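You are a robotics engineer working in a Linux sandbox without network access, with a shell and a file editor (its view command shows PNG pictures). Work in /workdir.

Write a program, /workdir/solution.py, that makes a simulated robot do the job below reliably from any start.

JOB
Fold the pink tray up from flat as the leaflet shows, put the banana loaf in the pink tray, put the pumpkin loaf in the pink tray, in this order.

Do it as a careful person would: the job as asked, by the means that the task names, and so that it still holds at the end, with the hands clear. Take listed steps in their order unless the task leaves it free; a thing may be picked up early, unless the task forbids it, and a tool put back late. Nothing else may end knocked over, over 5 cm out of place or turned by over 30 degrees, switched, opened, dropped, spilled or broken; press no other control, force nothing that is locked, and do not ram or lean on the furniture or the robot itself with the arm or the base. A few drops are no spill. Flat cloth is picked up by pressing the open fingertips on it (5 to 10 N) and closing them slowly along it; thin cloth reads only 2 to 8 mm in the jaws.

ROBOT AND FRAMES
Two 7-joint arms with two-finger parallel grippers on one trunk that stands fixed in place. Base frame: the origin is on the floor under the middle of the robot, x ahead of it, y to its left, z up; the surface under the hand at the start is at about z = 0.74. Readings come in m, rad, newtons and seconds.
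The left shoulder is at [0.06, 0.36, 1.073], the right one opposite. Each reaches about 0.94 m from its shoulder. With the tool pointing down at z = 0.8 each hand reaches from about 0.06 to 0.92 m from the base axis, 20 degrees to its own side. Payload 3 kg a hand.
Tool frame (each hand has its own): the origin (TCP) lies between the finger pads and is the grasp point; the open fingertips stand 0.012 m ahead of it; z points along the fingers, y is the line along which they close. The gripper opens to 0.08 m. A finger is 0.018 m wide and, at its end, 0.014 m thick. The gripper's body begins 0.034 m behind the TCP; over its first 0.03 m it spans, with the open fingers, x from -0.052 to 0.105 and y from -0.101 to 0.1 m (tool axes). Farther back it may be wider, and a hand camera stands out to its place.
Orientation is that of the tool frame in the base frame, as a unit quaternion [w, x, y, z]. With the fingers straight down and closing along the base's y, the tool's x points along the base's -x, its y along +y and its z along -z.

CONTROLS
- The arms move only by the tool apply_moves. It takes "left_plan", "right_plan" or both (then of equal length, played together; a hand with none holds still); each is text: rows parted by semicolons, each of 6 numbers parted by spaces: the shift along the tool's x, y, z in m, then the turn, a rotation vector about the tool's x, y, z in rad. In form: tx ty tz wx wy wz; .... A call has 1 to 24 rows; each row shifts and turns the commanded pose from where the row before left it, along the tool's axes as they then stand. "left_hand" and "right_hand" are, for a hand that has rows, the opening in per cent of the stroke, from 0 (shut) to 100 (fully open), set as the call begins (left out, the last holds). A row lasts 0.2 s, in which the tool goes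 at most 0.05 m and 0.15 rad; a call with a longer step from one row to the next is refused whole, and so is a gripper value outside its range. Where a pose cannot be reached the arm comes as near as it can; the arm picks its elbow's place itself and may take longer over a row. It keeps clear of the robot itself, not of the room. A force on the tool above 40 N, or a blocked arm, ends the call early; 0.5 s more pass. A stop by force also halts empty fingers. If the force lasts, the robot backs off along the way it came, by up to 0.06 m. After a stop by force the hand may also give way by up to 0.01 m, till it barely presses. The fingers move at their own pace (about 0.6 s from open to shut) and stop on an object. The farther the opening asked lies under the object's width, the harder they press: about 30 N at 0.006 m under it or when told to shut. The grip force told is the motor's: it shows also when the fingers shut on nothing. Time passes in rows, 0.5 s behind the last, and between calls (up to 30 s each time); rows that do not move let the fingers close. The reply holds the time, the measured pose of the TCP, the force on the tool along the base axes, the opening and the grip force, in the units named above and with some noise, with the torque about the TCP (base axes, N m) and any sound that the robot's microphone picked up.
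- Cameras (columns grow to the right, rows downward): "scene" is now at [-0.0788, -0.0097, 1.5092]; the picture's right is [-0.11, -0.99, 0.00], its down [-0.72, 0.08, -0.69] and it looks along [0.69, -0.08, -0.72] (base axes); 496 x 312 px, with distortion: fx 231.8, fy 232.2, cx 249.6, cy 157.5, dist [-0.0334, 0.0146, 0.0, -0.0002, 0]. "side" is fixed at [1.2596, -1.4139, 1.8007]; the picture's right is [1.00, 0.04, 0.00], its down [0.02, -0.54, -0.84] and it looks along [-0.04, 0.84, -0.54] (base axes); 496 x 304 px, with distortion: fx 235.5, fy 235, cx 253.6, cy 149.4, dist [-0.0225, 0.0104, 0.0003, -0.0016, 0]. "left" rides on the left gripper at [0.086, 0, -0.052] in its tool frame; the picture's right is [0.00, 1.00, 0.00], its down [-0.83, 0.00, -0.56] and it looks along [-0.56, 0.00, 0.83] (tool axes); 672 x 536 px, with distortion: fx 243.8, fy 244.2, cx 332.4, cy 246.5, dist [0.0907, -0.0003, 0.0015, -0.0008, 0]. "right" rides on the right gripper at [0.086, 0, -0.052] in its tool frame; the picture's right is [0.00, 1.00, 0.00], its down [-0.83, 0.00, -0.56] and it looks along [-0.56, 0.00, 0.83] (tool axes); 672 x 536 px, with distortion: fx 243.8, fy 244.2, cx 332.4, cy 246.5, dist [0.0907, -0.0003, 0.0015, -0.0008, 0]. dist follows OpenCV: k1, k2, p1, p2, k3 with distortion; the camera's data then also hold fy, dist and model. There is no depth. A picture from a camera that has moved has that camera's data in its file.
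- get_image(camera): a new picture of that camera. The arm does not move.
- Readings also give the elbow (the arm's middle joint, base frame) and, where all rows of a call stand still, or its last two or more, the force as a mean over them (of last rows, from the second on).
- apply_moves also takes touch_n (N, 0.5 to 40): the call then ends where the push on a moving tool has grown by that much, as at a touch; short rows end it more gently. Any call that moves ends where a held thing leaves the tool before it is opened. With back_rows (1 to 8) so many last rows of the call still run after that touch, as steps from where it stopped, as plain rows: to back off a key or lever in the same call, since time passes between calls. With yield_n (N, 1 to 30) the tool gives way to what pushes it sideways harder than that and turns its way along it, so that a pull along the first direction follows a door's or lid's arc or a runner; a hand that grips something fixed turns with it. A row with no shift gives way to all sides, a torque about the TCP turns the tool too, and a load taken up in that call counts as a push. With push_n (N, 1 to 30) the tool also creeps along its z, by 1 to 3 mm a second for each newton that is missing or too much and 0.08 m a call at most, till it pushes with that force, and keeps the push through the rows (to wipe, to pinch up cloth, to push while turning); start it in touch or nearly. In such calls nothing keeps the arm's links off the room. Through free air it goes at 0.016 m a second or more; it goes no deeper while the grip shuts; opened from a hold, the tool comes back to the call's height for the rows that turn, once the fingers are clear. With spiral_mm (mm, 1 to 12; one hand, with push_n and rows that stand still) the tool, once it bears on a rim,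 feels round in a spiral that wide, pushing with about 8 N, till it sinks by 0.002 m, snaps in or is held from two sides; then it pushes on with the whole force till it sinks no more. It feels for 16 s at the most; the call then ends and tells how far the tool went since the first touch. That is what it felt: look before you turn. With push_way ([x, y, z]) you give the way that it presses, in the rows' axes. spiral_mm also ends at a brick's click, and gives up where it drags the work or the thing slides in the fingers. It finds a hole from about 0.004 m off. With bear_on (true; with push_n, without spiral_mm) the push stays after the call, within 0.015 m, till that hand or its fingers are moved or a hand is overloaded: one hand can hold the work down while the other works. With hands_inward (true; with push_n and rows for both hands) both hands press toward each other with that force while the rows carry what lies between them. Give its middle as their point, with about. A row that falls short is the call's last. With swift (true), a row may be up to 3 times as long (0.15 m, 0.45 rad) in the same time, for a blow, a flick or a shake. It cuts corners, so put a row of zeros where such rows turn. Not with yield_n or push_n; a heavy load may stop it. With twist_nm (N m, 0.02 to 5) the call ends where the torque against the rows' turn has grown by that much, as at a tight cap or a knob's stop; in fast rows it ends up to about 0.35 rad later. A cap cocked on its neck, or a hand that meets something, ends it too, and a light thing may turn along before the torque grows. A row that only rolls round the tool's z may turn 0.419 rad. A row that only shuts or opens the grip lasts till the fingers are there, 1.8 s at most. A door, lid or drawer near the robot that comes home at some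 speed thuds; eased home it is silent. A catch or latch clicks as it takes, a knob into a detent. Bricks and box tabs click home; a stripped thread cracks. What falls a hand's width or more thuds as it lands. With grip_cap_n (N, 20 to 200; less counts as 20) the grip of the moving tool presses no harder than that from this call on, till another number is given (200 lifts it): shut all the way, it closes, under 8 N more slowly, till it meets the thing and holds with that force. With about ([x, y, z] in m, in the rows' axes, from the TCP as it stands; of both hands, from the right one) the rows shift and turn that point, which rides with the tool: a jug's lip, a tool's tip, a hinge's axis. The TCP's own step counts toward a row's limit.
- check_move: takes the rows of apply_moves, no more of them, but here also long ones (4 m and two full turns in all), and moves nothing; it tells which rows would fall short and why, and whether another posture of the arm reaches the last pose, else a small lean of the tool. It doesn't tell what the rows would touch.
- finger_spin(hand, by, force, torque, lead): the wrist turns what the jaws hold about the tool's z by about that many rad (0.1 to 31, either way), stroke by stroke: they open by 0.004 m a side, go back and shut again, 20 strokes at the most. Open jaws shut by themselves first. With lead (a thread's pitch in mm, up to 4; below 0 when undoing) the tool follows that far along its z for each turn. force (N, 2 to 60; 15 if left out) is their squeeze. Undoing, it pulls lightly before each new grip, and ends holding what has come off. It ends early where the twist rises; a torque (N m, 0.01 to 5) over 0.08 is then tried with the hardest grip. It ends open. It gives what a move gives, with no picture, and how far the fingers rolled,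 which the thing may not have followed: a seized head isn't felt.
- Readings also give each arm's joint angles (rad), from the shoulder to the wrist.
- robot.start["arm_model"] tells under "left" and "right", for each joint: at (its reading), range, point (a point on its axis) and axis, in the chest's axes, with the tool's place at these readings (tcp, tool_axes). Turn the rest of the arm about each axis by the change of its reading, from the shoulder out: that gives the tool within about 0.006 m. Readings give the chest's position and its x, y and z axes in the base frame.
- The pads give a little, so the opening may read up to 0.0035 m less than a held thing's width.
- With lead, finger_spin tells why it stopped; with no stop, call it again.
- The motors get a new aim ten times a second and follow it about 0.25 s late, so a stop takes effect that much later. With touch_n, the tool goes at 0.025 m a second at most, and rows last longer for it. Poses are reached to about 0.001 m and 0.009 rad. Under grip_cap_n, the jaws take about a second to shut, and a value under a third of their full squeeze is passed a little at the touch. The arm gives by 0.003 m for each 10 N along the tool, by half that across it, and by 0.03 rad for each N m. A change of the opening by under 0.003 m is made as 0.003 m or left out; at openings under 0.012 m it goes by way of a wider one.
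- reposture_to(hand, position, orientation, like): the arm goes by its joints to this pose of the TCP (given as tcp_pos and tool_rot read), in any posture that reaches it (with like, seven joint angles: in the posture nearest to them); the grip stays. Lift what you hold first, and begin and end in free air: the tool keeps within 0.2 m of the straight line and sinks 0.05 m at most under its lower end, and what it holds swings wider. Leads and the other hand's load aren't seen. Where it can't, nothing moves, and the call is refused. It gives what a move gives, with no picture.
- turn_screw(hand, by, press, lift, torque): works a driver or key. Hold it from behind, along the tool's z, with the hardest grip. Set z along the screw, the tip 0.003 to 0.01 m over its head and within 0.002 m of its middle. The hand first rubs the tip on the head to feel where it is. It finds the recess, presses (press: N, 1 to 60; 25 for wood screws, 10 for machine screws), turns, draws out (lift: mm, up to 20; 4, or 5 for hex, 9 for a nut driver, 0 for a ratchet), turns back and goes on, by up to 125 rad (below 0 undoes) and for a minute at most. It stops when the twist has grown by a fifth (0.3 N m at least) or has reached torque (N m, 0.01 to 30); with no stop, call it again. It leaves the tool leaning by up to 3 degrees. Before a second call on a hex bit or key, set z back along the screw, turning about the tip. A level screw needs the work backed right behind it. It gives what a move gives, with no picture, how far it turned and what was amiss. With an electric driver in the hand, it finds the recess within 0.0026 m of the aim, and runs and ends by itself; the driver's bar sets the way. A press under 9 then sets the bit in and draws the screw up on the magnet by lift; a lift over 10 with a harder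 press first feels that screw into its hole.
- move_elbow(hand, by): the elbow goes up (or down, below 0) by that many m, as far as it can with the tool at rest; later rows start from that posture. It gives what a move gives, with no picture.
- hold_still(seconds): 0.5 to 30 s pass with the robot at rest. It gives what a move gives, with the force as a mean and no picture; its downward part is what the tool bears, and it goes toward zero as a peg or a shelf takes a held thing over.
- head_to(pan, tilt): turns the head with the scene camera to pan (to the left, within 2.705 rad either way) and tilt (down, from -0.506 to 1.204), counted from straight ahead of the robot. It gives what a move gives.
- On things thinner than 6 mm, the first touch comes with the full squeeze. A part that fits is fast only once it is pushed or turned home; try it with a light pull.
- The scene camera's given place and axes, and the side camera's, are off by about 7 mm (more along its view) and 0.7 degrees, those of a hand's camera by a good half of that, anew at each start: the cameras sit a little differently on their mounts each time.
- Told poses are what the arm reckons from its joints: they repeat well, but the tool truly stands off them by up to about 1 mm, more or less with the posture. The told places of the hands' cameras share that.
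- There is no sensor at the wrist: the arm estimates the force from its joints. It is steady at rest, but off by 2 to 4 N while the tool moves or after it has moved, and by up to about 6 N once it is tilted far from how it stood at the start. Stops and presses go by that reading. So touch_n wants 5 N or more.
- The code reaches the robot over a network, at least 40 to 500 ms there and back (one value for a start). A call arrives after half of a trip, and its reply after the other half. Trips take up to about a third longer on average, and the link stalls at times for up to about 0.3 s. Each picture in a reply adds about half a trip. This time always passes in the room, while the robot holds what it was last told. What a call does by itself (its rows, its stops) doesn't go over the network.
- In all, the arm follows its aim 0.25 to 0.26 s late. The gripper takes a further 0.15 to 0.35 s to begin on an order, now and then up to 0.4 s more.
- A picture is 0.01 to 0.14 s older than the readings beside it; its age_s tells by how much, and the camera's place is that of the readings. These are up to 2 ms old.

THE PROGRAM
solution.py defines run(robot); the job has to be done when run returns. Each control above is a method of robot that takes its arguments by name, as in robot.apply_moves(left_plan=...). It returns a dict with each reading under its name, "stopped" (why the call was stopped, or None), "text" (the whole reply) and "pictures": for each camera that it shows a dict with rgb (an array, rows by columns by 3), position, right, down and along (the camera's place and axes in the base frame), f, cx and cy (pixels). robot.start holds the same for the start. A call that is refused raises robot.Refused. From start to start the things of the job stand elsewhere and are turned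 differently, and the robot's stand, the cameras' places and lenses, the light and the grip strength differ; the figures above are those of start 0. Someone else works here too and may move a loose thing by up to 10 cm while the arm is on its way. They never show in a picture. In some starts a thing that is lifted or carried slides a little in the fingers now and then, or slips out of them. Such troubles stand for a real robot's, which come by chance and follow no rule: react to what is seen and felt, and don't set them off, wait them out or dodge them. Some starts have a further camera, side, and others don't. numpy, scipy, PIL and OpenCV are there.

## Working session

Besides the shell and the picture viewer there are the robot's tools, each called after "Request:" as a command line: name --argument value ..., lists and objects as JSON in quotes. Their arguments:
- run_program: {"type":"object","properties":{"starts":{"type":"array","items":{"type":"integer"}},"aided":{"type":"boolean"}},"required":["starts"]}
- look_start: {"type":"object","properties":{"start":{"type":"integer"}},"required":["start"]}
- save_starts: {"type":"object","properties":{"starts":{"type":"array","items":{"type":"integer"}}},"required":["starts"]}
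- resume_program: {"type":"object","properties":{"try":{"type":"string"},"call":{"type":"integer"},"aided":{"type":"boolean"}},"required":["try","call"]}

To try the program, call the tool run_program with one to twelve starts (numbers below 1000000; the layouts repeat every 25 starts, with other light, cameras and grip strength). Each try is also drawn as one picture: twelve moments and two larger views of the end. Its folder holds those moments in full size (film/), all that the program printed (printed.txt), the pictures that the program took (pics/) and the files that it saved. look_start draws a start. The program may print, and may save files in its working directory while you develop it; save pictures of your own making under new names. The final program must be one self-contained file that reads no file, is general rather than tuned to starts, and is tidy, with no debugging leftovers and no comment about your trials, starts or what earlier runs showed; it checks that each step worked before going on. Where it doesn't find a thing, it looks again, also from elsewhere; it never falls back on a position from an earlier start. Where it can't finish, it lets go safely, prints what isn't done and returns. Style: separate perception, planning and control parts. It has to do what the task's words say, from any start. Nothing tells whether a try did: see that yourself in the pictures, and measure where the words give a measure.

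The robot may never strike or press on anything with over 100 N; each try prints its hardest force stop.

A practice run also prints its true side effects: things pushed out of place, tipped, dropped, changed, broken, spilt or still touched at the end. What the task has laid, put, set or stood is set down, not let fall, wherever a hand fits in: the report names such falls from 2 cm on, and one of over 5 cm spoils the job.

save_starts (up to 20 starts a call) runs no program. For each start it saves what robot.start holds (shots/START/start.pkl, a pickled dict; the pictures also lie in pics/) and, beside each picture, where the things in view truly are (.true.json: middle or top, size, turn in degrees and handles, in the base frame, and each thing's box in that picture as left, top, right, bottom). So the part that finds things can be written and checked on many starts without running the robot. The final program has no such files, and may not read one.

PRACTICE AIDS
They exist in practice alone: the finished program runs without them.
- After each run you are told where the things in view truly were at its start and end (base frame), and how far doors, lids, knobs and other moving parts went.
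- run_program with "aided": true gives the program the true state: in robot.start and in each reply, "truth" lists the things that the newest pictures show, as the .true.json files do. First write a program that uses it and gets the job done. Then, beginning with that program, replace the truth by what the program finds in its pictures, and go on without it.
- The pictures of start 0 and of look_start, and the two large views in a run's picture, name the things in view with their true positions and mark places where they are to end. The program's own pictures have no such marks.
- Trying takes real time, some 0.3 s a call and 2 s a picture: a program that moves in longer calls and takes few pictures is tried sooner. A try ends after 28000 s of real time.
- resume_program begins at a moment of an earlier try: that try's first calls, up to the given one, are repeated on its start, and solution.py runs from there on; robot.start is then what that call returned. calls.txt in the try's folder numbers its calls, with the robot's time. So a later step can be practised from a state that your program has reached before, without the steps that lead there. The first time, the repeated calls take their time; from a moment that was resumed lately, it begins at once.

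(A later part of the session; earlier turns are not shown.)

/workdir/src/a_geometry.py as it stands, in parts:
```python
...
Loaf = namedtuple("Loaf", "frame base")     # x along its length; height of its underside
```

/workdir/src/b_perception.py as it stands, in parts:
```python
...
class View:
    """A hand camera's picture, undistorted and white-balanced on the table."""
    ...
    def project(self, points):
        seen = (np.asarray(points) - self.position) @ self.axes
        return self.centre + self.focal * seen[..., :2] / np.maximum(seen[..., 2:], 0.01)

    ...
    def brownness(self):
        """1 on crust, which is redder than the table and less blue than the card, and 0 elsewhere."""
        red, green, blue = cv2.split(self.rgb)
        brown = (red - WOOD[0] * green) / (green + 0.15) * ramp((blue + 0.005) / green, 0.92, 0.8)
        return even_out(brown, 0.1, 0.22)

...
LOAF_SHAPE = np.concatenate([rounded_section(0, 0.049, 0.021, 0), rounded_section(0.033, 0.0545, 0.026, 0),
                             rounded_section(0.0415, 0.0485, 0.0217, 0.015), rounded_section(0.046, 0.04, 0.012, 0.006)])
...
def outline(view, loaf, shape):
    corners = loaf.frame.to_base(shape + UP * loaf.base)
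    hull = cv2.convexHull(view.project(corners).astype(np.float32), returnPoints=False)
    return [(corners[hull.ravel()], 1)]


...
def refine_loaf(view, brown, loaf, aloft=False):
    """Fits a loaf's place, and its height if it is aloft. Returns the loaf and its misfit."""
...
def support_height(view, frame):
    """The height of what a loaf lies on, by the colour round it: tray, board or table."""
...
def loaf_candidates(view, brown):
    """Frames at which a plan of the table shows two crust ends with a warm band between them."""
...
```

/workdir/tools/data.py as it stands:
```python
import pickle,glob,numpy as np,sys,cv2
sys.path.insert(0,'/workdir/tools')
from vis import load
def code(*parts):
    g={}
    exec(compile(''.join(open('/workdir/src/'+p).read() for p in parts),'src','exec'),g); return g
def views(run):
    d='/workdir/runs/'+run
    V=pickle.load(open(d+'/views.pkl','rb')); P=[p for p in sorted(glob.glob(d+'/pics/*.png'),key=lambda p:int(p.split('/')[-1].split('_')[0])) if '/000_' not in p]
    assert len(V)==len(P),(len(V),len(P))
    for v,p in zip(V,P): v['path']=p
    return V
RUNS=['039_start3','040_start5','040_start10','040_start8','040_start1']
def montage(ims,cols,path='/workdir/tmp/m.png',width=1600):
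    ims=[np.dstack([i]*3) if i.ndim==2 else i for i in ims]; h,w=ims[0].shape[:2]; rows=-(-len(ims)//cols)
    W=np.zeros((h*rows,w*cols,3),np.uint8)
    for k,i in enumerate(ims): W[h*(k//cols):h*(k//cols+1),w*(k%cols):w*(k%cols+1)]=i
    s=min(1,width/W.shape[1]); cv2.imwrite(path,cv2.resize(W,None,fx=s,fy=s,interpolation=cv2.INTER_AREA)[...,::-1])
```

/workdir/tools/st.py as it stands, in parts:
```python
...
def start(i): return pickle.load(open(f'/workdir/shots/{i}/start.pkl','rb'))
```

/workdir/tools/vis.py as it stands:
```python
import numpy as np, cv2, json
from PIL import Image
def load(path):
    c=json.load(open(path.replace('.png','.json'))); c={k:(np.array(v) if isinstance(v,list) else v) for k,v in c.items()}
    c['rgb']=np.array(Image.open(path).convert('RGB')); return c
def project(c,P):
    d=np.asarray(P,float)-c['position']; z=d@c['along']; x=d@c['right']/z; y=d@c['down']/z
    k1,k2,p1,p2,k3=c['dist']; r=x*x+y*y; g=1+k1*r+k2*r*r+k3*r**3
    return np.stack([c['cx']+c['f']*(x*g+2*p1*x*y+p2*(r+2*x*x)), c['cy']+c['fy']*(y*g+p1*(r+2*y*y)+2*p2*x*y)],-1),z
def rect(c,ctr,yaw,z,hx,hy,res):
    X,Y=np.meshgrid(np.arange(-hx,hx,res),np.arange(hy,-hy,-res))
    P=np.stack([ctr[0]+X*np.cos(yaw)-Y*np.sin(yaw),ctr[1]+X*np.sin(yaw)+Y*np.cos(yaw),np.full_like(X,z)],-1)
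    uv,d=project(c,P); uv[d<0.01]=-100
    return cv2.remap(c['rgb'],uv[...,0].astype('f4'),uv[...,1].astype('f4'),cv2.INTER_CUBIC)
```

```bash
cd /workdir && cat src/d_control.py
```

```text
# ======================================================================================
# Control
# ======================================================================================

class Arms:
    """Turns poses into rows for the two arms, checks them and watches the replies."""

    def __init__(self, robot):
        self.robot = robot
        self.reading = robot.start
        self.aim = {hand: self.measured(hand, 180) for hand in SHOULDERS}
        self.way_out = {}       # per hand, a shift that frees it before it may rise
        self.clicks = 0

    def measured(self, hand, near_heading=None):
        near = self.aim[hand].heading if near_heading is None else near_heading
        return Pose.from_reading(self.reading[hand + "_tcp_pos"], self.reading[hand + "_tool_rot"], near)

    def opening(self, hand):
        return self.reading[hand + "_opening"]

    def move(self, paths, step=0.04, turn=7.5, still=0, openings=None, **options):
        """Plays a list of poses for each hand in paths, by at most step and turn a row.

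        Returns whether a touch that the options ask for ended it; any other stop is a Setback.
        """
        rows = self._interpolate(paths, step, turn, still)
        for hand, opening in (openings or {}).items():
            options[hand + "_hand"] = opening / 0.08 * 100
        for first in range(0, len(rows), 24):
            batch = rows[first:first + 24]
            plans = {hand + "_plan": self._plan(hand, batch) for hand in paths}
            if "would fall short" in self.robot.check_move(**plans)["text"]:
                raise Setback("a pose is out of reach")
            reply = self._take(self.robot.apply_moves(**plans, **options))
            self.aim.update(batch[-1])
            if reply["stopped"] or "out of reach" in reply["text"]:
                self.aim = {hand: self.measured(hand) for hand in self.aim}
                if "as much as was asked" in (reply["stopped"] or ""):
                    return True
                raise Setback(reply["stopped"] or "an arm fell short of its pose")
        return False

    def follow(self, hand, poses, opening=None, **options):
        return self.move({hand: poses}, openings=None if opening is None else {hand: opening}, **options)

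    def shift(self, hand, offset, **options):
        return self.follow(hand, [self.aim[hand].shifted(offset)], **options)

    def feel_along(self, hand, poses, force=10):
        """Follows poses where nothing should be in the way, slowly enough to stop at a touch."""
        if self.follow(hand, poses, step=0.012, touch_n=force):
            raise Setback("something is in the hand's way")

    def travel(self, hand, pose, opening=None, still=0):
        """Goes to a pose in free air, rising first and keeping high until it is over it."""
        now = self.aim[hand]
        height = max(HOVER, pose.tip_height)
        path = [now.shifted(UP * max(0, height - now.tip_height))] if now.tip_height < HOVER - 0.01 else []
        path += [pose.shifted(UP * (height - pose.tip_height)), pose]
        self.follow(hand, path, opening, still=still)

    def set_jaws(self, hand, opening, **options):
        self.follow(hand, [self.aim[hand]], opening, still=3, **options)

    def wait(self, seconds):
        self._take(self.robot.hold_still(seconds=seconds))

    def _take(self, reply):
        self.reading = reply
        self.clicks += str(reply.get("heard", "")).count("click")
        return reply

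    def _interpolate(self, paths, step, turn, still):
        rows, last = [], {hand: self.aim[hand] for hand in paths}
        for poses in zip(*paths.values()):
            goal = dict(zip(paths, poses))
            count = max(max(np.linalg.norm(goal[hand].position - last[hand].position) / step,
                            np.hypot(goal[hand].heading - last[hand].heading,
                                     np.linalg.norm(goal[hand].lean - last[hand].lean)) / turn)
                        for hand in paths)
            count = int(np.ceil(count - 1e-6))
            rows += [{hand: last[hand].toward(goal[hand], (index + 1) / count) for hand in paths}
                     for index in range(count)]
            last = goal
        return rows + [last] * still

    def _plan(self, hand, rows):
        texts, last = [], self.aim[hand]
        for pose in (row[hand] for row in rows):
            shift = last.axes.T @ (pose.position - last.position)
            turn = np.radians(rotation_vector(last.axes.T @ pose.axes))
            texts.append(" ".join("%.6f" % value for value in (*shift, *turn)))
            last = pose
        return "; ".join(texts)


def withdraw(arms):
    """Lets go of the card and takes both hands up, from wherever a step has left them."""
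    for hand in ("right", "left"):
        if arms.measured(hand).tip_height > HOVER - 0.01:
            continue
        if 0.001 < arms.opening(hand) < 0.02:
            arms.set_jaws(hand, 0.03, grip_cap_n=200)
        if hand in arms.way_out:
            arms.shift(hand, arms.way_out.pop(hand), step=0.012)
        arms.shift(hand, UP * (HOVER + 0.02 - arms.aim[hand].tip_height), step=0.02)


def touch_down(arms, hand, pose, opening=0.0, force=5):
    """Comes down over a pose on the card until the fingertips feel it."""
    arms.travel(hand, pose.shifted(UP * max(0.02, HOVER - pose.tip_height)), opening)
    arms.feel_along(hand, [pose.shifted(UP * 0.013)])
    arms.follow(hand, [arms.aim[hand]], still=2)
    for _ in range(3):
        if not arms.follow(hand, [pose.shifted(UP * -0.009)], step=0.002, touch_n=force):
            break
        if arms.aim[hand].position[2] < pose.position[2] + 0.007:
            return
    raise Setback("the card was not felt where it was seen")


def hold_down(arms, hand, pose, opening=0.0):
    touch_down(arms, hand, pose, opening)
    arms.shift(hand, UP * -0.011, step=0.003)


def pinch_wall(arms, hand, pose):
    arms.travel(hand, pose.shifted(UP * 0.06), opening=0.035)
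    arms.feel_along(hand, [pose])
    arms.set_jaws(hand, 0.0)
    if not 0.001 < arms.opening(hand) < 0.006:
        raise Setback("the wall is not in the jaws")


def let_go(arms, hand):
    arms.set_jaws(hand, 0.03)
    arms.shift(hand, UP * 0.07, step=0.025)


def drag_blank(arms, frame, place):
    """Slides the blank under one fingertip's corner."""
    touch_down(arms, "left", Frame(*frame.xy, 0).pose([0, 0, CARD], 180, (8, -10, 0)))
    arms.shift("left", UP * -0.003, step=0.002)
    arms.shift("left", place.origin - frame.origin, step=0.006)
    arms.shift("left", UP * HOVER, step=0.025)


def swivel_blank(arms, frame, place):
    """Turns the blank under a fingertip of each hand."""
    paths = swivel_paths(frame, place)
    for hand, path in paths.items():
        touch_down(arms, hand, path[0])
    for hand, path in paths.items():
        depth = arms.aim[hand].position[2] - path[0].position[2] - 0.0045
        paths[hand] = [pose.shifted(UP * depth) for pose in path]
    arms.move(paths, step=0.005)
    arms.move({hand: [arms.aim[hand].shifted(UP * HOVER)] for hand in paths}, step=0.025)


def carry_tray(arms, path):
    """Slides and turns the tray by one of its walls."""
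    pinch_wall(arms, "left", path[0])
    arms.follow("left", [pose.shifted(UP * 0.001) for pose in path] + path[-1:], step=0.012, turn=6)
    let_go(arms, "left")


def lift_wall(arms, frame):
    """The left hand holds the floor down while the right one lifts the end wall from below."""
    under, stroke, back = scoop_paths(frame)
    hold_down(arms, "left", frame.pose([0.02, 0.05, CARD], 180, (-20, 6, 0), (0, FINGER_THICKNESS, TIP)))
    arms.travel("right", under[0], SCOOP_OPENING)
    arms.way_out["right"] = frame.axes @ [-0.06, 0, 0]
    arms.feel_along("right", under[1:])
    arms.follow("right", stroke, step=0.008, turn=5)
    arms.follow("right", back, step=0.012)
    del arms.way_out["right"]
    arms.move({"left": [arms.aim["left"].shifted([0, 0.02, 0.1])],
               "right": [frame.pose([-0.1, -0.2, 0.14], 270)]})


def crease_wall(arms, frame, top):
    """The right hand holds a flap down while the left one overbends the wall so that it stays up."""
    behind, stroke, back = crease_paths(frame, top)
    arms.travel("left", behind[0], opening=0.0)
    hold_down(arms, "right", frame.pose([0, -0.174, CARD], 270, (-10, 0, 0)), opening=0.08)
    arms.feel_along("left", behind[1:])
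    arms.follow("left", stroke, step=0.007)
    arms.wait(5)
    arms.follow("left", back, step=0.01)
    arms.move({hand: [arms.aim[hand].shifted(UP * rise)] for hand, rise in (("left", 0.06), ("right", 0.1))},
              step=0.025)


def tuck_ear(arms, frame, sign, wall_angle, top):
    """One hand pinches the front wall while the other overbends its ear (sign 1: left) inward."""
    worker, holder = ("left", "right") if sign > 0 else ("right", "left")
    behind, stroke, back = ear_paths(frame, sign, wall_angle, top)
    arms.travel(worker, frame.pose([-0.1, sign * 0.2, 0.13], 180 - 90 * sign, (-20 * sign, 0, 0)), 0.0)
    pinch_wall(arms, holder, wall_grip(frame, 180, 180 + 90 * sign, wall_angle, sign * 0.05, sign * 20))
    arms.follow(worker, behind[:1])
    arms.feel_along(worker, behind[1:])
    arms.follow(worker, stroke, step=0.011)
    arms.follow(worker, back, step=0.015)
    let_go(arms, holder)


def roll_flap(arms, frame):
    """The left hand pinches an end wall while the right one rolls the front flap over the ears."""
    under, lift, back = flap_lift_paths(frame)
    behind, roll = flap_roll_paths(frame)
    pinch_wall(arms, "left", wall_grip(frame, 90, 0, 87, along=-0.046, tilt=-20, radius=0.039))
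    arms.travel("right", under[0], FLAP_OPENING)
    arms.way_out["right"] = frame.axes @ [-0.04, 0, 0]
    arms.feel_along("right", under[1:])
    arms.follow("right", lift, step=0.012)
    arms.follow("right", back + behind, step=0.025)
    del arms.way_out["right"]
    arms.follow("right", roll, step=0.009, turn=4)
    let_go(arms, "left")
    arms.follow("left", [frame.pose([0.05, 0.25, 0.16], 40)])
    arms.follow("right", [latch_pose(frame)], step=0.005)


def latch_flap(arms, frame):
    """From astride the rolled flap: squeezes it, draws its tabs into the slots and presses it home.

    Returns whether the tabs were heard to click.
    """
    clicks = arms.clicks
    arms.set_jaws("right", 0.0)
    if not 0.005 < arms.opening("right") < 0.016:
        raise Setback("the double wall is not in the jaws")
    squeezed = frame.pose([0.0033 - FLAP_HINGE, FLAP_GRIP_Y, 0.016], 270)
    arms.follow("right", [squeezed], 0.0, step=0.003, still=2, grip_cap_n=20)
    arms.shift("right", UP * -0.012, step=0.001, still=5)
    arms.shift("right", UP * 0.008, step=0.002)
    arms.set_jaws("right", 0.03, grip_cap_n=200)
    arms.shift("right", UP * 0.075, step=0.025)
    touch_down(arms, "right", frame.pose([0.003 - FLAP_HINGE, 0, TRAY_HEIGHT], 270), force=6)
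    arms.shift("right", UP * -0.014, step=0.002, still=4)
    arms.shift("right", UP * 0.07, step=0.025)
    return arms.clicks > clicks


LOAF_OPEN = 0.069
LOAF_HOLD = 0.049           # a squeeze of a few newtons, which leaves no dent
LOAF_RELEASE = 0.056


def close_on_loaf(arms):
    """Closes the jaws in small steps until they press lightly."""
    for opening in LOAF_HOLD - 0.0035 * np.arange(3):
        try:
            arms.set_jaws("right", opening)
        except Setback as setback:      # the robot may take so soft a hold for a lost one
            if "held thing" not in str(setback):
                raise
        arms.wait(0.6)
        if arms.reading["right_finger_force"] > 1.0:
            return
    arms.set_jaws("right", LOAF_OPEN)
    raise Setback("the jaws found no loaf")


def set_down(arms, pose):
    """Lowers the held loaf until the hand is at the pose, opens just enough and rises."""
    for _ in range(3):
        touched = arms.follow("right", [pose], step=0.005, touch_n=7)
        if not touched or arms.aim["right"].tip_height < pose.tip_height + 0.005:
            arms.set_jaws("right", max(arms.opening("right") + 0.007, LOAF_RELEASE))
            arms.shift("right", UP * (HOVER - pose.tip_height), step=0.008)
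            return
        arms.shift("right", UP * 0.002, still=2)
    raise Setback("the loaf does not go down")


def nudge_loaf(arms, frame, loaf):
    """Pushes the first loaf against an end wall, so that the fingers fit in with the second."""
    beside, push, back = nudge_path(frame, loaf)
    arms.travel("right", beside[0], opening=0.0, still=2)
    arms.feel_along("right", beside[1:], force=7)
    arms.follow("right", push, step=0.003, touch_n=7)
    arms.follow("right", back, step=0.012)


def straddle_flap(arms, frame):
    """Brings the open right hand down astride a flap that is rolled but not latched."""
    arms.travel("right", latch_pose(frame).shifted(UP * 0.07), FLAP_OPENING)
    arms.feel_along("right", [latch_pose(frame)])
```

```bash
cd /workdir && cat src/e_job.py src/z_dev.py tmp/f7.py; cat tools/st.py
```

```text
# ======================================================================================
# The job
# ======================================================================================

SURVEY_HEADINGS = {"left": (180, 90, 250), "right": (270, 180)}
BLANK_LOOKOUTS = ((0.66, 0.16), (0.76, 0.2), (0.68, -0.02), (0.66, 0.36))
LOAF_LOOKOUTS = ((0.68, -0.24), (0.8, -0.24), (0.66, -0.05), (0.6, -0.42))


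class GiveUp(Exception):
    """The job cannot be finished."""


class Job:
    """Looks, takes the next step, and looks again."""

    def __init__(self, robot):
        self.arms = Arms(robot)
        self.eyes = Eyes(robot)
        self.tries = Counter()
        self.edge = None
        self.tray = None
        self.worked = set()     # sides that were folded since the last look
        self.latched = set()
        self.loaves = {}        # by name, where each was last seen lying
        self.held = None
        self.loaded = []

    def attempt(self, name, limit, action, *arguments):
        """Runs one try of a step; after a setback the hands withdraw. Returns whether it ran through."""
        self.tries[name] += 1
        if self.tries[name] > limit:
            raise GiveUp("%s did not succeed in %d tries" % (name, limit))
        try:
            action(*arguments)
            return True
        except Setback as setback:
            print("%s: %s" % (name, setback))
            withdraw(self.arms)
            return False

    def rest(self, hand):
        self.arms.travel(hand, rest_pose(hand))

    # ---- looking

    def view(self, hand, target, heading=180, height=0.23):
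        self.rest("right" if hand == "left" else "left")
        self.arms.travel(hand, view_pose(hand, target, heading, height), still=2)
        return self.eyes.view(hand)

    def survey(self):
        """Finds the blank, calibrates both cameras on it, and finds the table's edge and the loaves."""
        blanks = (find_blank(self.view("left", target, height=0.28)) for target in BLANK_LOOKOUTS)
        self.tray = next((blank for blank in blanks if blank is not None), None)
        if self.tray is None:
            raise Setback("the blank is not in sight")
        sideways = []
        for hand, headings in SURVEY_HEADINGS.items():
            views = [self.view(hand, self.tray.frame.xy - [0.045 * (heading != 180), 0], heading)
                     for heading in headings]
            mount, self.tray, misfit = calibrate(views, self.tray)
            if misfit > TRAY_MISFIT:
                raise Setback("the views of the blank disagree")
            self.eyes.mounts[hand] = mount
            sideways += [view for view, heading in zip(views, headings) if heading != 180]
        self.edge = find_edge(sideways)
        if self.edge is None:
            raise Setback("the table's edge is not in sight")
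        self.look_for_loaves(LOAVES)

    def look_for_loaves(self, names):
        """Looks where the loaves were last seen, then elsewhere, until those named are found."""
        known = [self.loaves[name].frame.xy for name in names if name in self.loaves]
        missing = set(names)
        for heading, height in ((180, 0.22), (250, 0.26)):
            for target in [*known, *LOAF_LOOKOUTS]:
                view = self.view("right", np.asarray(target) - [0.05 * (heading != 180), 0], heading, height)
                found = find_loaves(view)
                self.loaves.update(found)
                missing -= set(found)
                if not missing:
                    return
        raise Setback("the %s loaf is not in sight" % " and the ".join(sorted(missing)))

    def look_at_tray(self, hand="left", height=0.23):
        """Measures the tray from over it; where it has moved or is unclear, looks again."""
        for heading, rise in ((180, 0), (180, 0.05), (130 if hand == "left" else 240, 0.05), (180, 0.1), (180, 0)):
            aimed_at = self.tray.frame
            view = self.view(hand, aimed_at.xy, heading, height + rise)
            if hand == "right":
                self.loaves.update(find_loaves(view))
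            tray = self.tray_among_loaves(view)
            if tray is not None:
                self.tray = tray
                if tray.frame.distance(aimed_at) < 0.04:
                    self.worked.clear()
                    self.latched = {side for side in self.latched if is_rolled(tray, side)}
                    return
        raise GiveUp("the tray cannot be made out")

    def tray_among_loaves(self, view, held=None):
        lying = [loaf for name, loaf in self.loaves.items() if name != self.held and loaf.base == CARD]
        for loaf in lying + [held] * (held is not None):
            view.ignore(loaf.frame.to_base(LOAF_SHAPE + UP * loaf.base))
        return track_tray(view, self.tray, self.worked)

    def look_in_hand(self):
        """The view of the right camera, and the loaf where it hangs in the fingers or None."""
        self.arms.follow("right", [self.arms.aim["right"]], still=1)
        view = self.eyes.view("right")
        return view, track_loaf(view, loaf_in_grip(self.arms.measured("right")), aloft=True)

    # ---- folding

    def fold_tray(self):
        while True:
            self.look_at_tray()
            step = next_step(self.tray, self.latched)
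            if step is None:
                return
            name = "%s %d.%d" % step
            place = work_place(self.edge, self.loaves.values())
            needs_overhang = step.kind in ("lift wall", "roll flap")
            if is_placed(self.tray.facing(step.side), place, 1 if needs_overhang else 2.5):
                self.attempt(name, 4, self.fold, step, self.tries[name])
            else:
                self.attempt("placing the tray to " + name, 8, self.place_tray, step.side, place)

    def place_tray(self, side, place):
        """Brings the tray to the place with that side toward the robot."""
        frame = self.tray.facing(side)
        if self.tray.folds[END_SIDES, 0].max() >= 60:
            carry_tray(self.arms, carry_path(self.tray, side, place))
        elif abs(frame.yaw - place.yaw) > 3 and frame.distance(place) < 0.05:
            swivel_blank(self.arms, frame, place)
        else:
            drag_blank(self.arms, frame, place)
            place = Frame(*place.xy, frame.yaw)
        self.tray = Tray(Frame(*place.xy, wrap(place.yaw - 90 * side - 180)), self.tray.folds)

    def fold(self, step, earlier_tries):
        arms, frame = self.arms, self.tray.facing(step.side)
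        self.worked.add(step.side)
        if step.kind == "lift wall":
            lift_wall(arms, frame)
        elif step.kind == "crease wall":
            crease_wall(arms, frame, WALL_OVERBEND + 3 * earlier_tries)
        elif step.kind == "tuck ear":
            sign = 1 if step.fold == 1 else -1
            tuck_ear(arms, frame, sign, self.tray.folds[step.side, 0], EAR_OVERBEND + 3 * earlier_tries)
        else:
            if step.kind == "roll flap":
                roll_flap(arms, frame)
            else:
                self.rest("left")
                straddle_flap(arms, frame)
            self.tray = after_latching(self.tray, step.side)
            if latch_flap(arms, frame):
                self.latched.add(step.side)
                self.worked.clear()

    # ---- loading

    def load_tray(self):
        self.look_for_loaves(LOAVES)
        while True:
            if self.held is not None:
                self.attempt("setting the %s loaf down" % self.held, 5, self.deliver)
                continue
            if np.linalg.norm(self.tray.frame.xy - SHOULDERS["right"]) > 0.74 or not self.tries["moving the tray"]:
                self.attempt("moving the tray", 5, self.bring_tray)
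            self.look_at_tray("right", 0.18)
            self.loaded = [name for name in LOAVES if lies_in_tray(self.loaves[name], self.tray)]
            if len(self.loaded) == len(LOAVES):
                return
            frame = self.tray.facing(front_flap(self.tray))
            first = self.loaves[self.loaded[0]] if self.loaded else None
            if first is not None and room_beside(frame, first)[1] < 0.013:
                self.attempt("making room", 4, nudge_loaf, self.arms, frame, first)
            else:
                name = next(name for name in LOAVES if name not in self.loaded)
                self.attempt("picking the %s loaf up" % name, 6, self.fetch, name)

    def bring_tray(self):
        self.look_at_tray()
        outside = [loaf for name, loaf in self.loaves.items() if name not in self.loaded]
        self.place_tray(front_flap(self.tray), loading_place(self.edge, outside))

    def fetch(self, name):
        """Comes down on a loaf in stages, checking at each that it still lies there, and lifts it."""
        arms = self.arms
        self.look_for_loaves([name])
        for rise in (0.09, 0.035):
            arms.follow("right", [loaf_grip(self.loaves[name], rise)], LOAF_OPEN, still=2)
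            loaf = track_loaf(self.eyes.view("right"), self.loaves[name])
            if loaf is None:
                raise Setback("the loaf has moved")
            self.loaves[name] = loaf
        arms.follow("right", [loaf_grip(loaf, 0.035)])
        arms.feel_along("right", [loaf_grip(loaf)], force=7)
        close_on_loaf(arms)
        self.held = name
        arms.shift("right", UP * 0.014, step=0.004)
        _, hanging = self.look_in_hand()
        if hanging is None or hanging.base < loaf.base + 0.007:
            self.held = None
            set_down(arms, loaf_grip(loaf))
            raise Setback("the loaf did not come up")

    def deliver(self):
        """Carries the held loaf over the tray, checks both, and sets it down."""
        arms = self.arms
        first = self.loaves[self.loaded[0]] if self.loaded else None
        self.check_hold()
        for _ in range(3):
            frame = self.tray.facing(front_flap(self.tray))
            place = loaf_place(frame, first)
            arms.follow("right", [loaf_grip(place, LOAF_CARRY - CARD)], step=0.015, turn=5)
            view, hanging = self.check_hold()
            tray = self.tray_among_loaves(view, hanging)
            if tray is None:
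                tray = self.tray_among_loaves(self.view("right", frame.xy, height=0.16), self.check_hold(False)[1])
            if tray is None:
                raise Setback("the tray is not under the hand")
            still_there = tray.frame.distance(self.tray.frame) < 0.006
            self.tray = tray
            if still_there:
                along = place.frame.from_base(hanging.frame.origin)[0]
                set_down(arms, loaf_grip(Loaf(place.frame.moved(-along), CARD)))
                self.held = None
                return
        raise Setback("the tray keeps moving")

    def check_hold(self, level=True):
        """Makes sure that the loaf is in the fingers, and raises it to clear the tray's walls."""
        view, hanging = self.look_in_hand()
        if hanging is None:
            self.held = None
            raise Setback("the loaf has slipped out")
        if level and hanging.base < LOAF_CARRY - 0.005:
            self.arms.shift("right", UP * (LOAF_CARRY - hanging.base), step=0.012)
        return view, hanging

    # ---- ending

    def stop_safely(self):
        """Puts a held loaf back where it lay and takes the hands clear."""
        try:
            if self.held is not None:
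                loaf = self.loaves[self.held]
                self.arms.travel("right", loaf_grip(loaf, LOAF_CARRY))
                set_down(self.arms, loaf_grip(loaf))
            withdraw(self.arms)
        except Setback as setback:
            print("While letting go: %s" % setback)

    def unfinished(self):
        steps = ["folding the tray"] * (len(self.latched) < len(FLAP_SIDES))
        return steps + ["putting the %s loaf in the tray" % name for name in LOAVES if name not in self.loaded]


def run(robot):
    job = Job(robot)
    try:
        while not job.attempt("surveying the table", 4, job.survey):
            pass
        job.fold_tray()
        job.load_tray()
        job.rest("right")
        print("The tray is folded and both loaves lie in it.")
    except (GiveUp, Setback, robot.Refused) as reason:
        job.stop_safely()
        print("Stopped because %s. Not done: %s." % (reason, ", ".join(job.unfinished()) or "nothing"))


# ---------------------------------------------------------------- development only
import pickle, time
np.set_printoptions(precision=4, suppress=True, linewidth=200)
DEV = dict(T={}, n=0, views=[], job=None)

def true_tray(near=None):
    T = DEV['T']
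    if 'pink tray' not in T: return None
    t = T['pink tray']; yaw = t['yaw'] - 90
    ref = 0 if near is None else near.frame.yaw
    F = Frame(t['centre'][0], t['centre'][1], ref + wrap(yaw - ref, 180))
    if 'flip' not in DEV: DEV['flip'] = {}
    folds = np.zeros((4, 3))
    for n, x in T.items():
        if 'pivot' not in x or 'local' not in x: continue
        p = x['local'] * (1 if abs(wrap(F.yaw - yaw)) < 90 else -1)
        if n.endswith('ear'):
            side = 0 if p[0] > 0 else 2
            folds[side, 2 if p[0] * p[1] > 0 else 1] = x['now']
        elif 'outer' in n or 'top' in n or 'inner' in n:
            folds[1 if p[1] > 0 else 3, 0 if 'outer' in n else 1 if 'top' in n else 2] = x['now']
        else: folds[0 if p[0] > 0 else 2, 0] = x['now']
    return Tray(F, folds)

def true_loaf(name):
    t = DEV['T'].get(name + ' loaf')
    return None if t is None else Loaf(Frame(t['centre'][0], t['centre'][1], t['yaw']), t['foot_top_z'][0] - TABLE_Z)

def show(tray):
    if tray is None: return 'None'
    return '(%.4f %.4f %.1f) ' % (*tray.frame.xy, tray.frame.yaw) + '|'.join(' '.join('%.0f' % a for a in r) for r in tray.folds)

class Spy:
    def __init__(s, robot):
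        s.r = robot; s.start = robot.start; s.last = robot.start; s.note(robot.start)
    def note(s, rep):
        t = rep.get('truth')
        if t is not None:
            if isinstance(t, dict): t = t.get('things', [])
            for x in t: DEV['T'][x['name']] = x
            tr = DEV['T'].get('pink tray')
            for x in t:
                if 'pivot' in x and tr is not None: x['local'] = Frame(tr['centre'][0], tr['centre'][1], tr['yaw'] - 90).from_base(x['pivot'])
        if 'time_s' in rep and 'left_tcp_pos' in rep:
            s.last = rep
            for l in rep['text'].split('\n'):
                if not l.startswith(('time_s', 'left_', 'right_', 'chest', 'head pan', 'left joints allow', 'right joints allow', 'stopped in row', 'stops so far')) and 'as much as was asked' not in l:
                    print('   NOTE #%d' % DEV['n'], l[:200])
    def __getattr__(s, name):
        f = getattr(s.r, name)
        def call(**kw):
            rep = f(**kw); DEV['n'] += 1; s.note(rep)
            if name == 'check_move' and 'would fall short' in rep['text']: print('   CHECK #%d' % DEV['n'], rep['text'][:420].replace('\n', ' '))
            if name == 'get_image':
                job = DEV['job']; h = kw['camera']; pack = lambda t: None if t is None else (*t.frame.xy, t.frame.yaw, t.folds.copy())
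                DEV['views'].append(dict(n=DEV['n'], hand=h, true=pack(true_tray(job.tray)), expected=pack(job.tray), T=dict(DEV['T']), latched=set(job.latched),
                                         tcp=s.last[h + '_tcp_pos'], rot=s.last[h + '_tool_rot'], opening=s.last[h + '_opening']))
                pickle.dump(DEV['views'], open('views.pkl', 'wb'))
            return rep
        return call

_init, _attempt, _run = Job.__init__, Job.attempt, run
def init(s, robot): DEV['job'] = s; _init(s, robot)
def loafs(): return ' '.join('%s(%.3f %.3f %.3f y%.0f t%.0f)' % (n[0], *t['centre'], t['yaw'], t['tilt']) for n in LOAVES for t in [DEV['T'].get(n + ' loaf')] if t)
def attempt(s, name, *a):
    n = DEV['n']; r = _attempt(s, name, *a); L = s.arms.reading
    print('#%d-%d t=%.0f %s%s -> %s %s' % (n, DEV['n'], L['time_s'], name, '' if r else ' FAILED', show(true_tray(s.tray)), loafs() if 'loaf' in name else ''))
    if not r: print('    joints', np.round(L['left_joint angles'], 1), np.round(L['right_joint angles'], 1))
    return r
Job.__init__, Job.attempt = init, attempt
def run(robot):
    t = time.time(); _run(Spy(robot)); print('END #%d' % DEV['n'], show(true_tray(DEV['job'].tray)), loafs(), 'real %.0f' % (time.time() - t))
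import sys,time; sys.path.insert(0,'/workdir/tools')
from data import *
import st
g=code('a_geometry.py','b_perception.py'); globals().update(g)
np.set_printoptions(precision=3,suppress=True,linewidth=200)
M=pickle.load(open('/workdir/tmp/mounts.pkl','rb'))
def rep(w,T,tag):
    t=time.time(); F=find_loaves(w); s=tag; bad=False
    for n in LOAVES:
        t_=T[n+' loaf']; p=w.project(np.array(t_['centre']))
        if n in F:
            L=F[n]; e=np.r_[(L.frame.xy-t_['centre'][:2])*1e3,wrap(L.frame.yaw-t_['yaw'],180),(L.base-t_['centre'][2]+0.763)*1e3]; c=band_colour(w,L)
            s+=' | %s %s m%.2f r%.2f b%.2f'%(n[0],np.round(e).astype(int),refine_loaf(w,w.brownness(),L)[1],*c)
        else: s+=' | %s none px%s'%(n[0],p.astype(int))
    print(s)
if sys.argv[1]=='runs':
  for r in RUNS:
    V=views(r); print(r,[ (lambda e:None if e is None else (e.xy[0].round(3),e.yaw))(find_edge([View(load(V[i]["path"]),M[r,V[i]["hand"]]) for i in I])) for I in((3,4),(3,),(4,))])
    for v in [V[1]]+[v for v in V[6:] if v['hand']=='right' and v['tcp'][2]>0.86]:
        rep(View(load(v['path']),M[r,'right']),v['T'],'  %d z%.2f'%(v['n'],v['tcp'][2]))
else:
  for i in st.STARTS:
    rep(View(st.start(i)['pictures']['right'],np.zeros(6)),st.truth(i),'%d'%i)
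import json,glob,pickle,numpy as np
STARTS=list(range(13))+list(range(25,38))+list(range(50,57))
def truth(i):
    T={}
    for f in glob.glob(f'/workdir/shots/{i}/pics/*.true.json'):
        for x in json.load(open(f))['things']: T[x['name']]=x
    return T
def start(i): return pickle.load(open(f'/workdir/shots/{i}/start.pkl','rb'))
```

```bash
cd /workdir && (time python3 tmp/f7.py shots) 2>&1 | cut -c1-160; (time python3 tmp/f7.py runs) 2>&1 | cut -c1-160
```

```text
0 | b [ 0 -7  4  0] m0.80 r1.07 b0.64 | p [-1 -7  0  0] m0.18 r1.43 b0.59
1 | b [-2 -3 -1  0] m0.09 r1.08 b0.65 | p [-3 -2 -1  0] m0.25 r1.37 b0.58
2 | b [ 1 -4  0  0] m0.12 r1.14 b0.52 | p [-2 -5  1  0] m0.10 r1.83 b0.49
3 | b [ 1 13 -1  0] m0.65 r1.09 b0.69 | p [ 2 11  0  0] m0.83 r1.35 b0.59
4 | b [-7 -4 -1  0] m0.44 r1.10 b0.60 | p [-2 -4  0 -8] m0.04 r1.44 b0.51
5 | b [-1  5  0  0] m0.13 r1.05 b0.68 | p [-3  4  0  0] m0.14 r1.48 b0.55
6 | b [-1 -1  1  0] m0.05 r1.15 b0.50 | p [ 0 -1  0  0] m0.08 r1.48 b0.55
7 | b none px[393 272] | p [ 2  1 -3  0] m0.38 r1.40 b0.59
8 | b none px[631 344] | p none px[586 339]
9 | b [4 2 0 0] m0.09 r1.10 b0.62 | p [3 2 0 0] m0.02 r1.75 b0.52
10 | b [ 2 -7  0  0] m0.33 r1.09 b0.64 | p [ 1 -6  0  0] m0.19 r1.50 b0.53
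11 | b [2 1 0 0] m0.85 r1.09 b0.64 | p [0 1 0 0] m0.66 r1.55 b0.57
12 | b [0 1 1 0] m0.23 r1.07 b0.58 | p [0 1 1 0] m0.19 r1.50 b0.55
25 | b [2 1 0 0] m0.24 r1.09 b0.64 | p [1 0 0 0] m0.19 r1.80 b0.51
26 | b [ 2 -6  0  0] m0.08 r1.07 b0.64 | p [ 2 -2  0  0] m0.28 r1.40 b0.58
27 | b [-4 -1  0  0] m0.02 r1.12 b0.56 | p [-3 -1  1  0] m0.03 r1.75 b0.50
28 | b [-11   0  -1   0] m0.45 r1.09 b0.61 | p [-11  -2   0   0] m0.41 r1.67 b0.52
29 | b [ 0 -2  0  0] m0.35 r1.08 b0.62 | p [ 0 -2  0  0] m0.19 r1.42 b0.51
30 | b [-90   0  -2   0] m0.64 r1.43 b0.55 | p [-210  -28    1   -8] m1.59 r1.61 b0.67
31 | b [-4 -1  0  0] m0.24 r1.12 b0.52 | p [-6  1 -1  0] m0.36 r1.58 b0.54
32 | b [-5  2 -1  0] m0.75 r1.05 b0.72 | p [-2  4  1  0] m0.42 r1.26 b0.59
33 | b [ 1 -3  1  0] m0.26 r1.15 b0.51 | p [ 1 -1  0  0] m0.22 r1.72 b0.52
34 | b [ 5 -3  2  0] m0.32 r1.08 b0.66 | p [ 3 -4  1  0] m0.24 r1.38 b0.59
35 | b [0 3 2 0] m0.46 r1.09 b0.66 | p [-2  3  1  0] m0.39 r1.36 b0.58
36 | b [ 9 -2 -3  0] m0.22 r1.08 b0.65 | p [ 6 -1  0  0] m0.23 r1.41 b0.57
37 | b none px[478 364] | p none px[480 340]
50 | b [ 2  3 -1  0] m0.07 r1.11 b0.55 | p [1 2 0 0] m0.11 r1.57 b0.55
51 | b none px[487 364] | p [-411 -282  -86   -8] m0.87 r1.69 b0.64
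52 | b [ 0 -3  0  0] m0.09 r1.16 b0.51 | p [ 2 -2  0  0] m0.06 r1.71 b0.52
53 | b [-4 92  0  0] m0.06 r1.44 b0.56 | p [-264   73  -69    0] m0.86 r1.72 b0.65
54 | b [-2  0 -1  0] m0.23 r1.16 b0.51 | p [-3  1  0  0] m0.09 r1.80 b0.50
55 | b none px[361 312] | p [-6 -1 -1  0] m0.42 r1.41 b0.58
56 | b [ 1  2 -1  0] m0.09 r1.14 b0.53 | p [ 1  1 -1  0] m0.15 r1.38 b0.56

real	0m9.380s
user	0m9.129s
sys	0m0.260s
039_start3 [(np.float64(0.521), 0.0), (np.float64(0.52), 0.0), (np.float64(0.52), -0.5)]
  4 z1.02 | b [ 1 -1 -1  0] m0.67 r1.10 b0.67 | p none px[351 261]
  598 z0.94 | b [ 0 -1  0  0] m0.57 r1.10 b0.63 | p [ 0 -1  0  0] m0.65 r1.43 b0.56
  601 z0.87 | b [-1  0  0  0] m0.51 r1.11 b0.63 | p [-1 -1  0  0] m0.68 r1.45 b0.56
  626 z0.91 | b [4 0 0 0] m0.27 r1.12 b0.58 | p [ 2 -1 -3  0] m0.59 r1.35 b0.58
  637 z0.91 | b [ 4 -1  0  0] m0.22 r1.12 b0.58 | p [ 1 -1 -3  0] m0.55 r1.35 b0.59
  640 z0.94 | b [2 0 1 0] m0.26 r1.13 b0.64 | p [ 0 -1  0  0] m0.53 r1.47 b0.56
  643 z0.87 | b none px[760 175] | p [ 0 -1  0  0] m0.52 r1.45 b0.57
  666 z0.91 | b [ 3 -1  1  0] m0.17 r1.12 b0.57 | p [ 4  0 -1  0] m0.10 r1.48 b0.54
040_start5 [(np.float64(0.519), 0.0), (np.float64(0.518), -0.5), (np.float64(0.52), 0.5)]
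  4 z1.02 | b [ 0  3 -2  0] m0.26 r1.05 b0.67 | p [-1  2  0  0] m0.24 r1.34 b0.58
  473 z0.94 | b [0 1 0 0] m0.05 r1.16 b0.54 | p [-1  0  1  0] m0.07 r1.60 b0.51
  476 z0.87 | b [-1  0  1  0] m0.02 r1.14 b0.55 | p [-1 -1  1  0] m0.17 r1.49 b0.54
  497 z0.91 | b none px[337 328] | p [2 1 1 0] m0.19 r1.37 b0.58
040_start10 [(np.float64(0.473), -0.5), (np.float64(0.473), 0.0), (np.float64(0.473), -0.5)]
  4 z1.02 | b [ 0 -2  0  0] m0.33 r1.09 b0.64 | p [-1 -1  0  0] m0.05 r1.40 b0.57
  477 z0.94 | b [ 1 -2 -1  0] m0.10 r1.11 b0.57 | p [ 0  0 -1  0] m0.05 r1.55 b0.53
  480 z0.87 | b [ 1 -1 -1  0] m0.01 r1.13 b0.56 | p [1 0 0 0] m0.02 r1.55 b0.52
  505 z0.91 | b [ 4 -2 -1  0] m0.19 r1.13 b0.53 | p none px[-118  178]
  516 z0.91 | b [ 4 -3  0  0] m0.13 r1.13 b0.53 | p none px[-110  180]
  519 z0.94 | b [ -65 -400   79    5] m0.16 r1.54 b0.54 | p [ 94 424  49  -5] m0.59 r1.64 b0.61
  522 z0.87 | b none px[334 435] | p [ 1 -1 -1  0] m0.02 r1.58 b0.51
  547 z0.91 | b [ 4 -3  0  0] m0.13 r1.14 b0.53 | p [ 3 -2 -1  0] m0.11 r1.61 b0.52
040_start8 [(np.float64(0.519), -0.5), (np.float64(0.52), 0.0), (np.float64(0.52), -0.5)]
  4 z1.02 | b [ 4 -1  1  0] m0.16 r1.11 b0.67 | p [ 2 -2  0  0] m0.12 r1.42 b0.57
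  473 z0.94 | b [ 1 -2  0  0] m0.03 r1.18 b0.50 | p [ 0 -1 -1  0] m0.03 r1.40 b0.56
  476 z0.87 | b [ 1 -1  0 -8] m0.28 r1.16 b0.51 | p [-1 -1 -1  0] m0.01 r1.38 b0.58
  499 z0.91 | b [ 4 -1  0  0] m0.22 r1.17 b0.49 | p [  0  -6 -10   0] m0.03 r1.38 b0.59
  510 z0.91 | b [ 5 -2  0  0] m0.10 r1.17 b0.49 | p [-1 -3 -1  0] m0.03 r1.36 b0.60
  513 z0.94 | b none px[698 154] | p [ 0 -2  0  0] m0.03 r1.77 b0.50
  516 z0.87 | b none px[1017  -13] | p [-1 -1  0  0] m0.01 r1.75 b0.51
  539 z0.91 | b [ 5 -2  0  0] m0.10 r1.18 b0.48 | p [ 3 -1 -1  0] m0.12 r1.73 b0.50
040_start1 [(np.float64(0.519), -0.5), (np.float64(0.52), 0.0), (np.float64(0.519), -0.5)]
  4 z1.02 | b [3 0 0 0] m0.06 r1.09 b0.65 | p [ 3 -1 -1  0] m0.04 r1.38 b0.58
  448 z0.94 | b [0 0 0 0] m0.07 r1.15 b0.51 | p [0 0 0 0] m0.22 r1.72 b0.52
  451 z0.87 | b [-1  0  0  0] m0.10 r1.14 b0.51 | p [-1  1  0  0] m0.20 r1.74 b0.52
  476 z0.91 | b [3 0 0 0] m0.20 r1.17 b0.49 | p none px[162 330]
  487 z0.91 | b [ 4 -1  1  0] m0.12 r1.17 b0.49 | p none px[162 329]
  490 z0.94 | b none px[667  69] | p [0 1 0 0] m0.08 r1.76 b0.51
  493 z0.87 | b none px[881   7] | p [-2  1  0  0] m0.19 r1.73 b0.52
  516 z0.91 | b [ 4 -1  0  0] m0.08 r1.17 b0.49 | p [ 2  0 -1  0] m0.11 r1.75 b0.52

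real	0m11.163s
user	0m11.230s
sys	0m0.191s
```

```bash
cd /workdir && cat > tmp/g1.py <<'E'
import sys; sys.path.insert(0,'/workdir/tools')
from data import *
import st
g=code('a_geometry.py','b_perception.py'); globals().update(g)
M=pickle.load(open('/workdir/tmp/mounts.pkl','rb'))
W=[View(st.start(i)['pictures']['right'],np.zeros(6)) for i in (30,51,53)]
V=views('040_start10'); W.append(View(load([v for v in V if v['n']==519][0]['path']),M['040_start10','right']))
V=views('040_start8'); W.append(View(load([v for v in V if v['n']==476][0]['path']),M['040_start8','right']))
W.append(View(st.start(4)['pictures']['right'],np.zeros(6)))
ims=[]
for w in W:
    im=np.clip(w.rgb*150,0,255).astype(np.uint8).copy(); br=w.brownness()
    for f in loaf_candidates(w,br):
        L,m=refine_loaf(w,br,Loaf(f,support_height(w,f)))
        P=w.project(outline(w,L,LOAF_SHAPE)[0][0]).astype(np.int32)
        cv2.polylines(im,[P],True,(0,255,0) if m<0.9 else (255,0,0),1); cv2.putText(im,'%.2f'%m,tuple(P[0].tolist()),0,0.4,(255,255,255),1)
    ims+= [im,(br*255).astype(np.uint8)]
montage(ims,2,width=1344)
E
python3 tmp/g1.py
```

```text
(no output)
```

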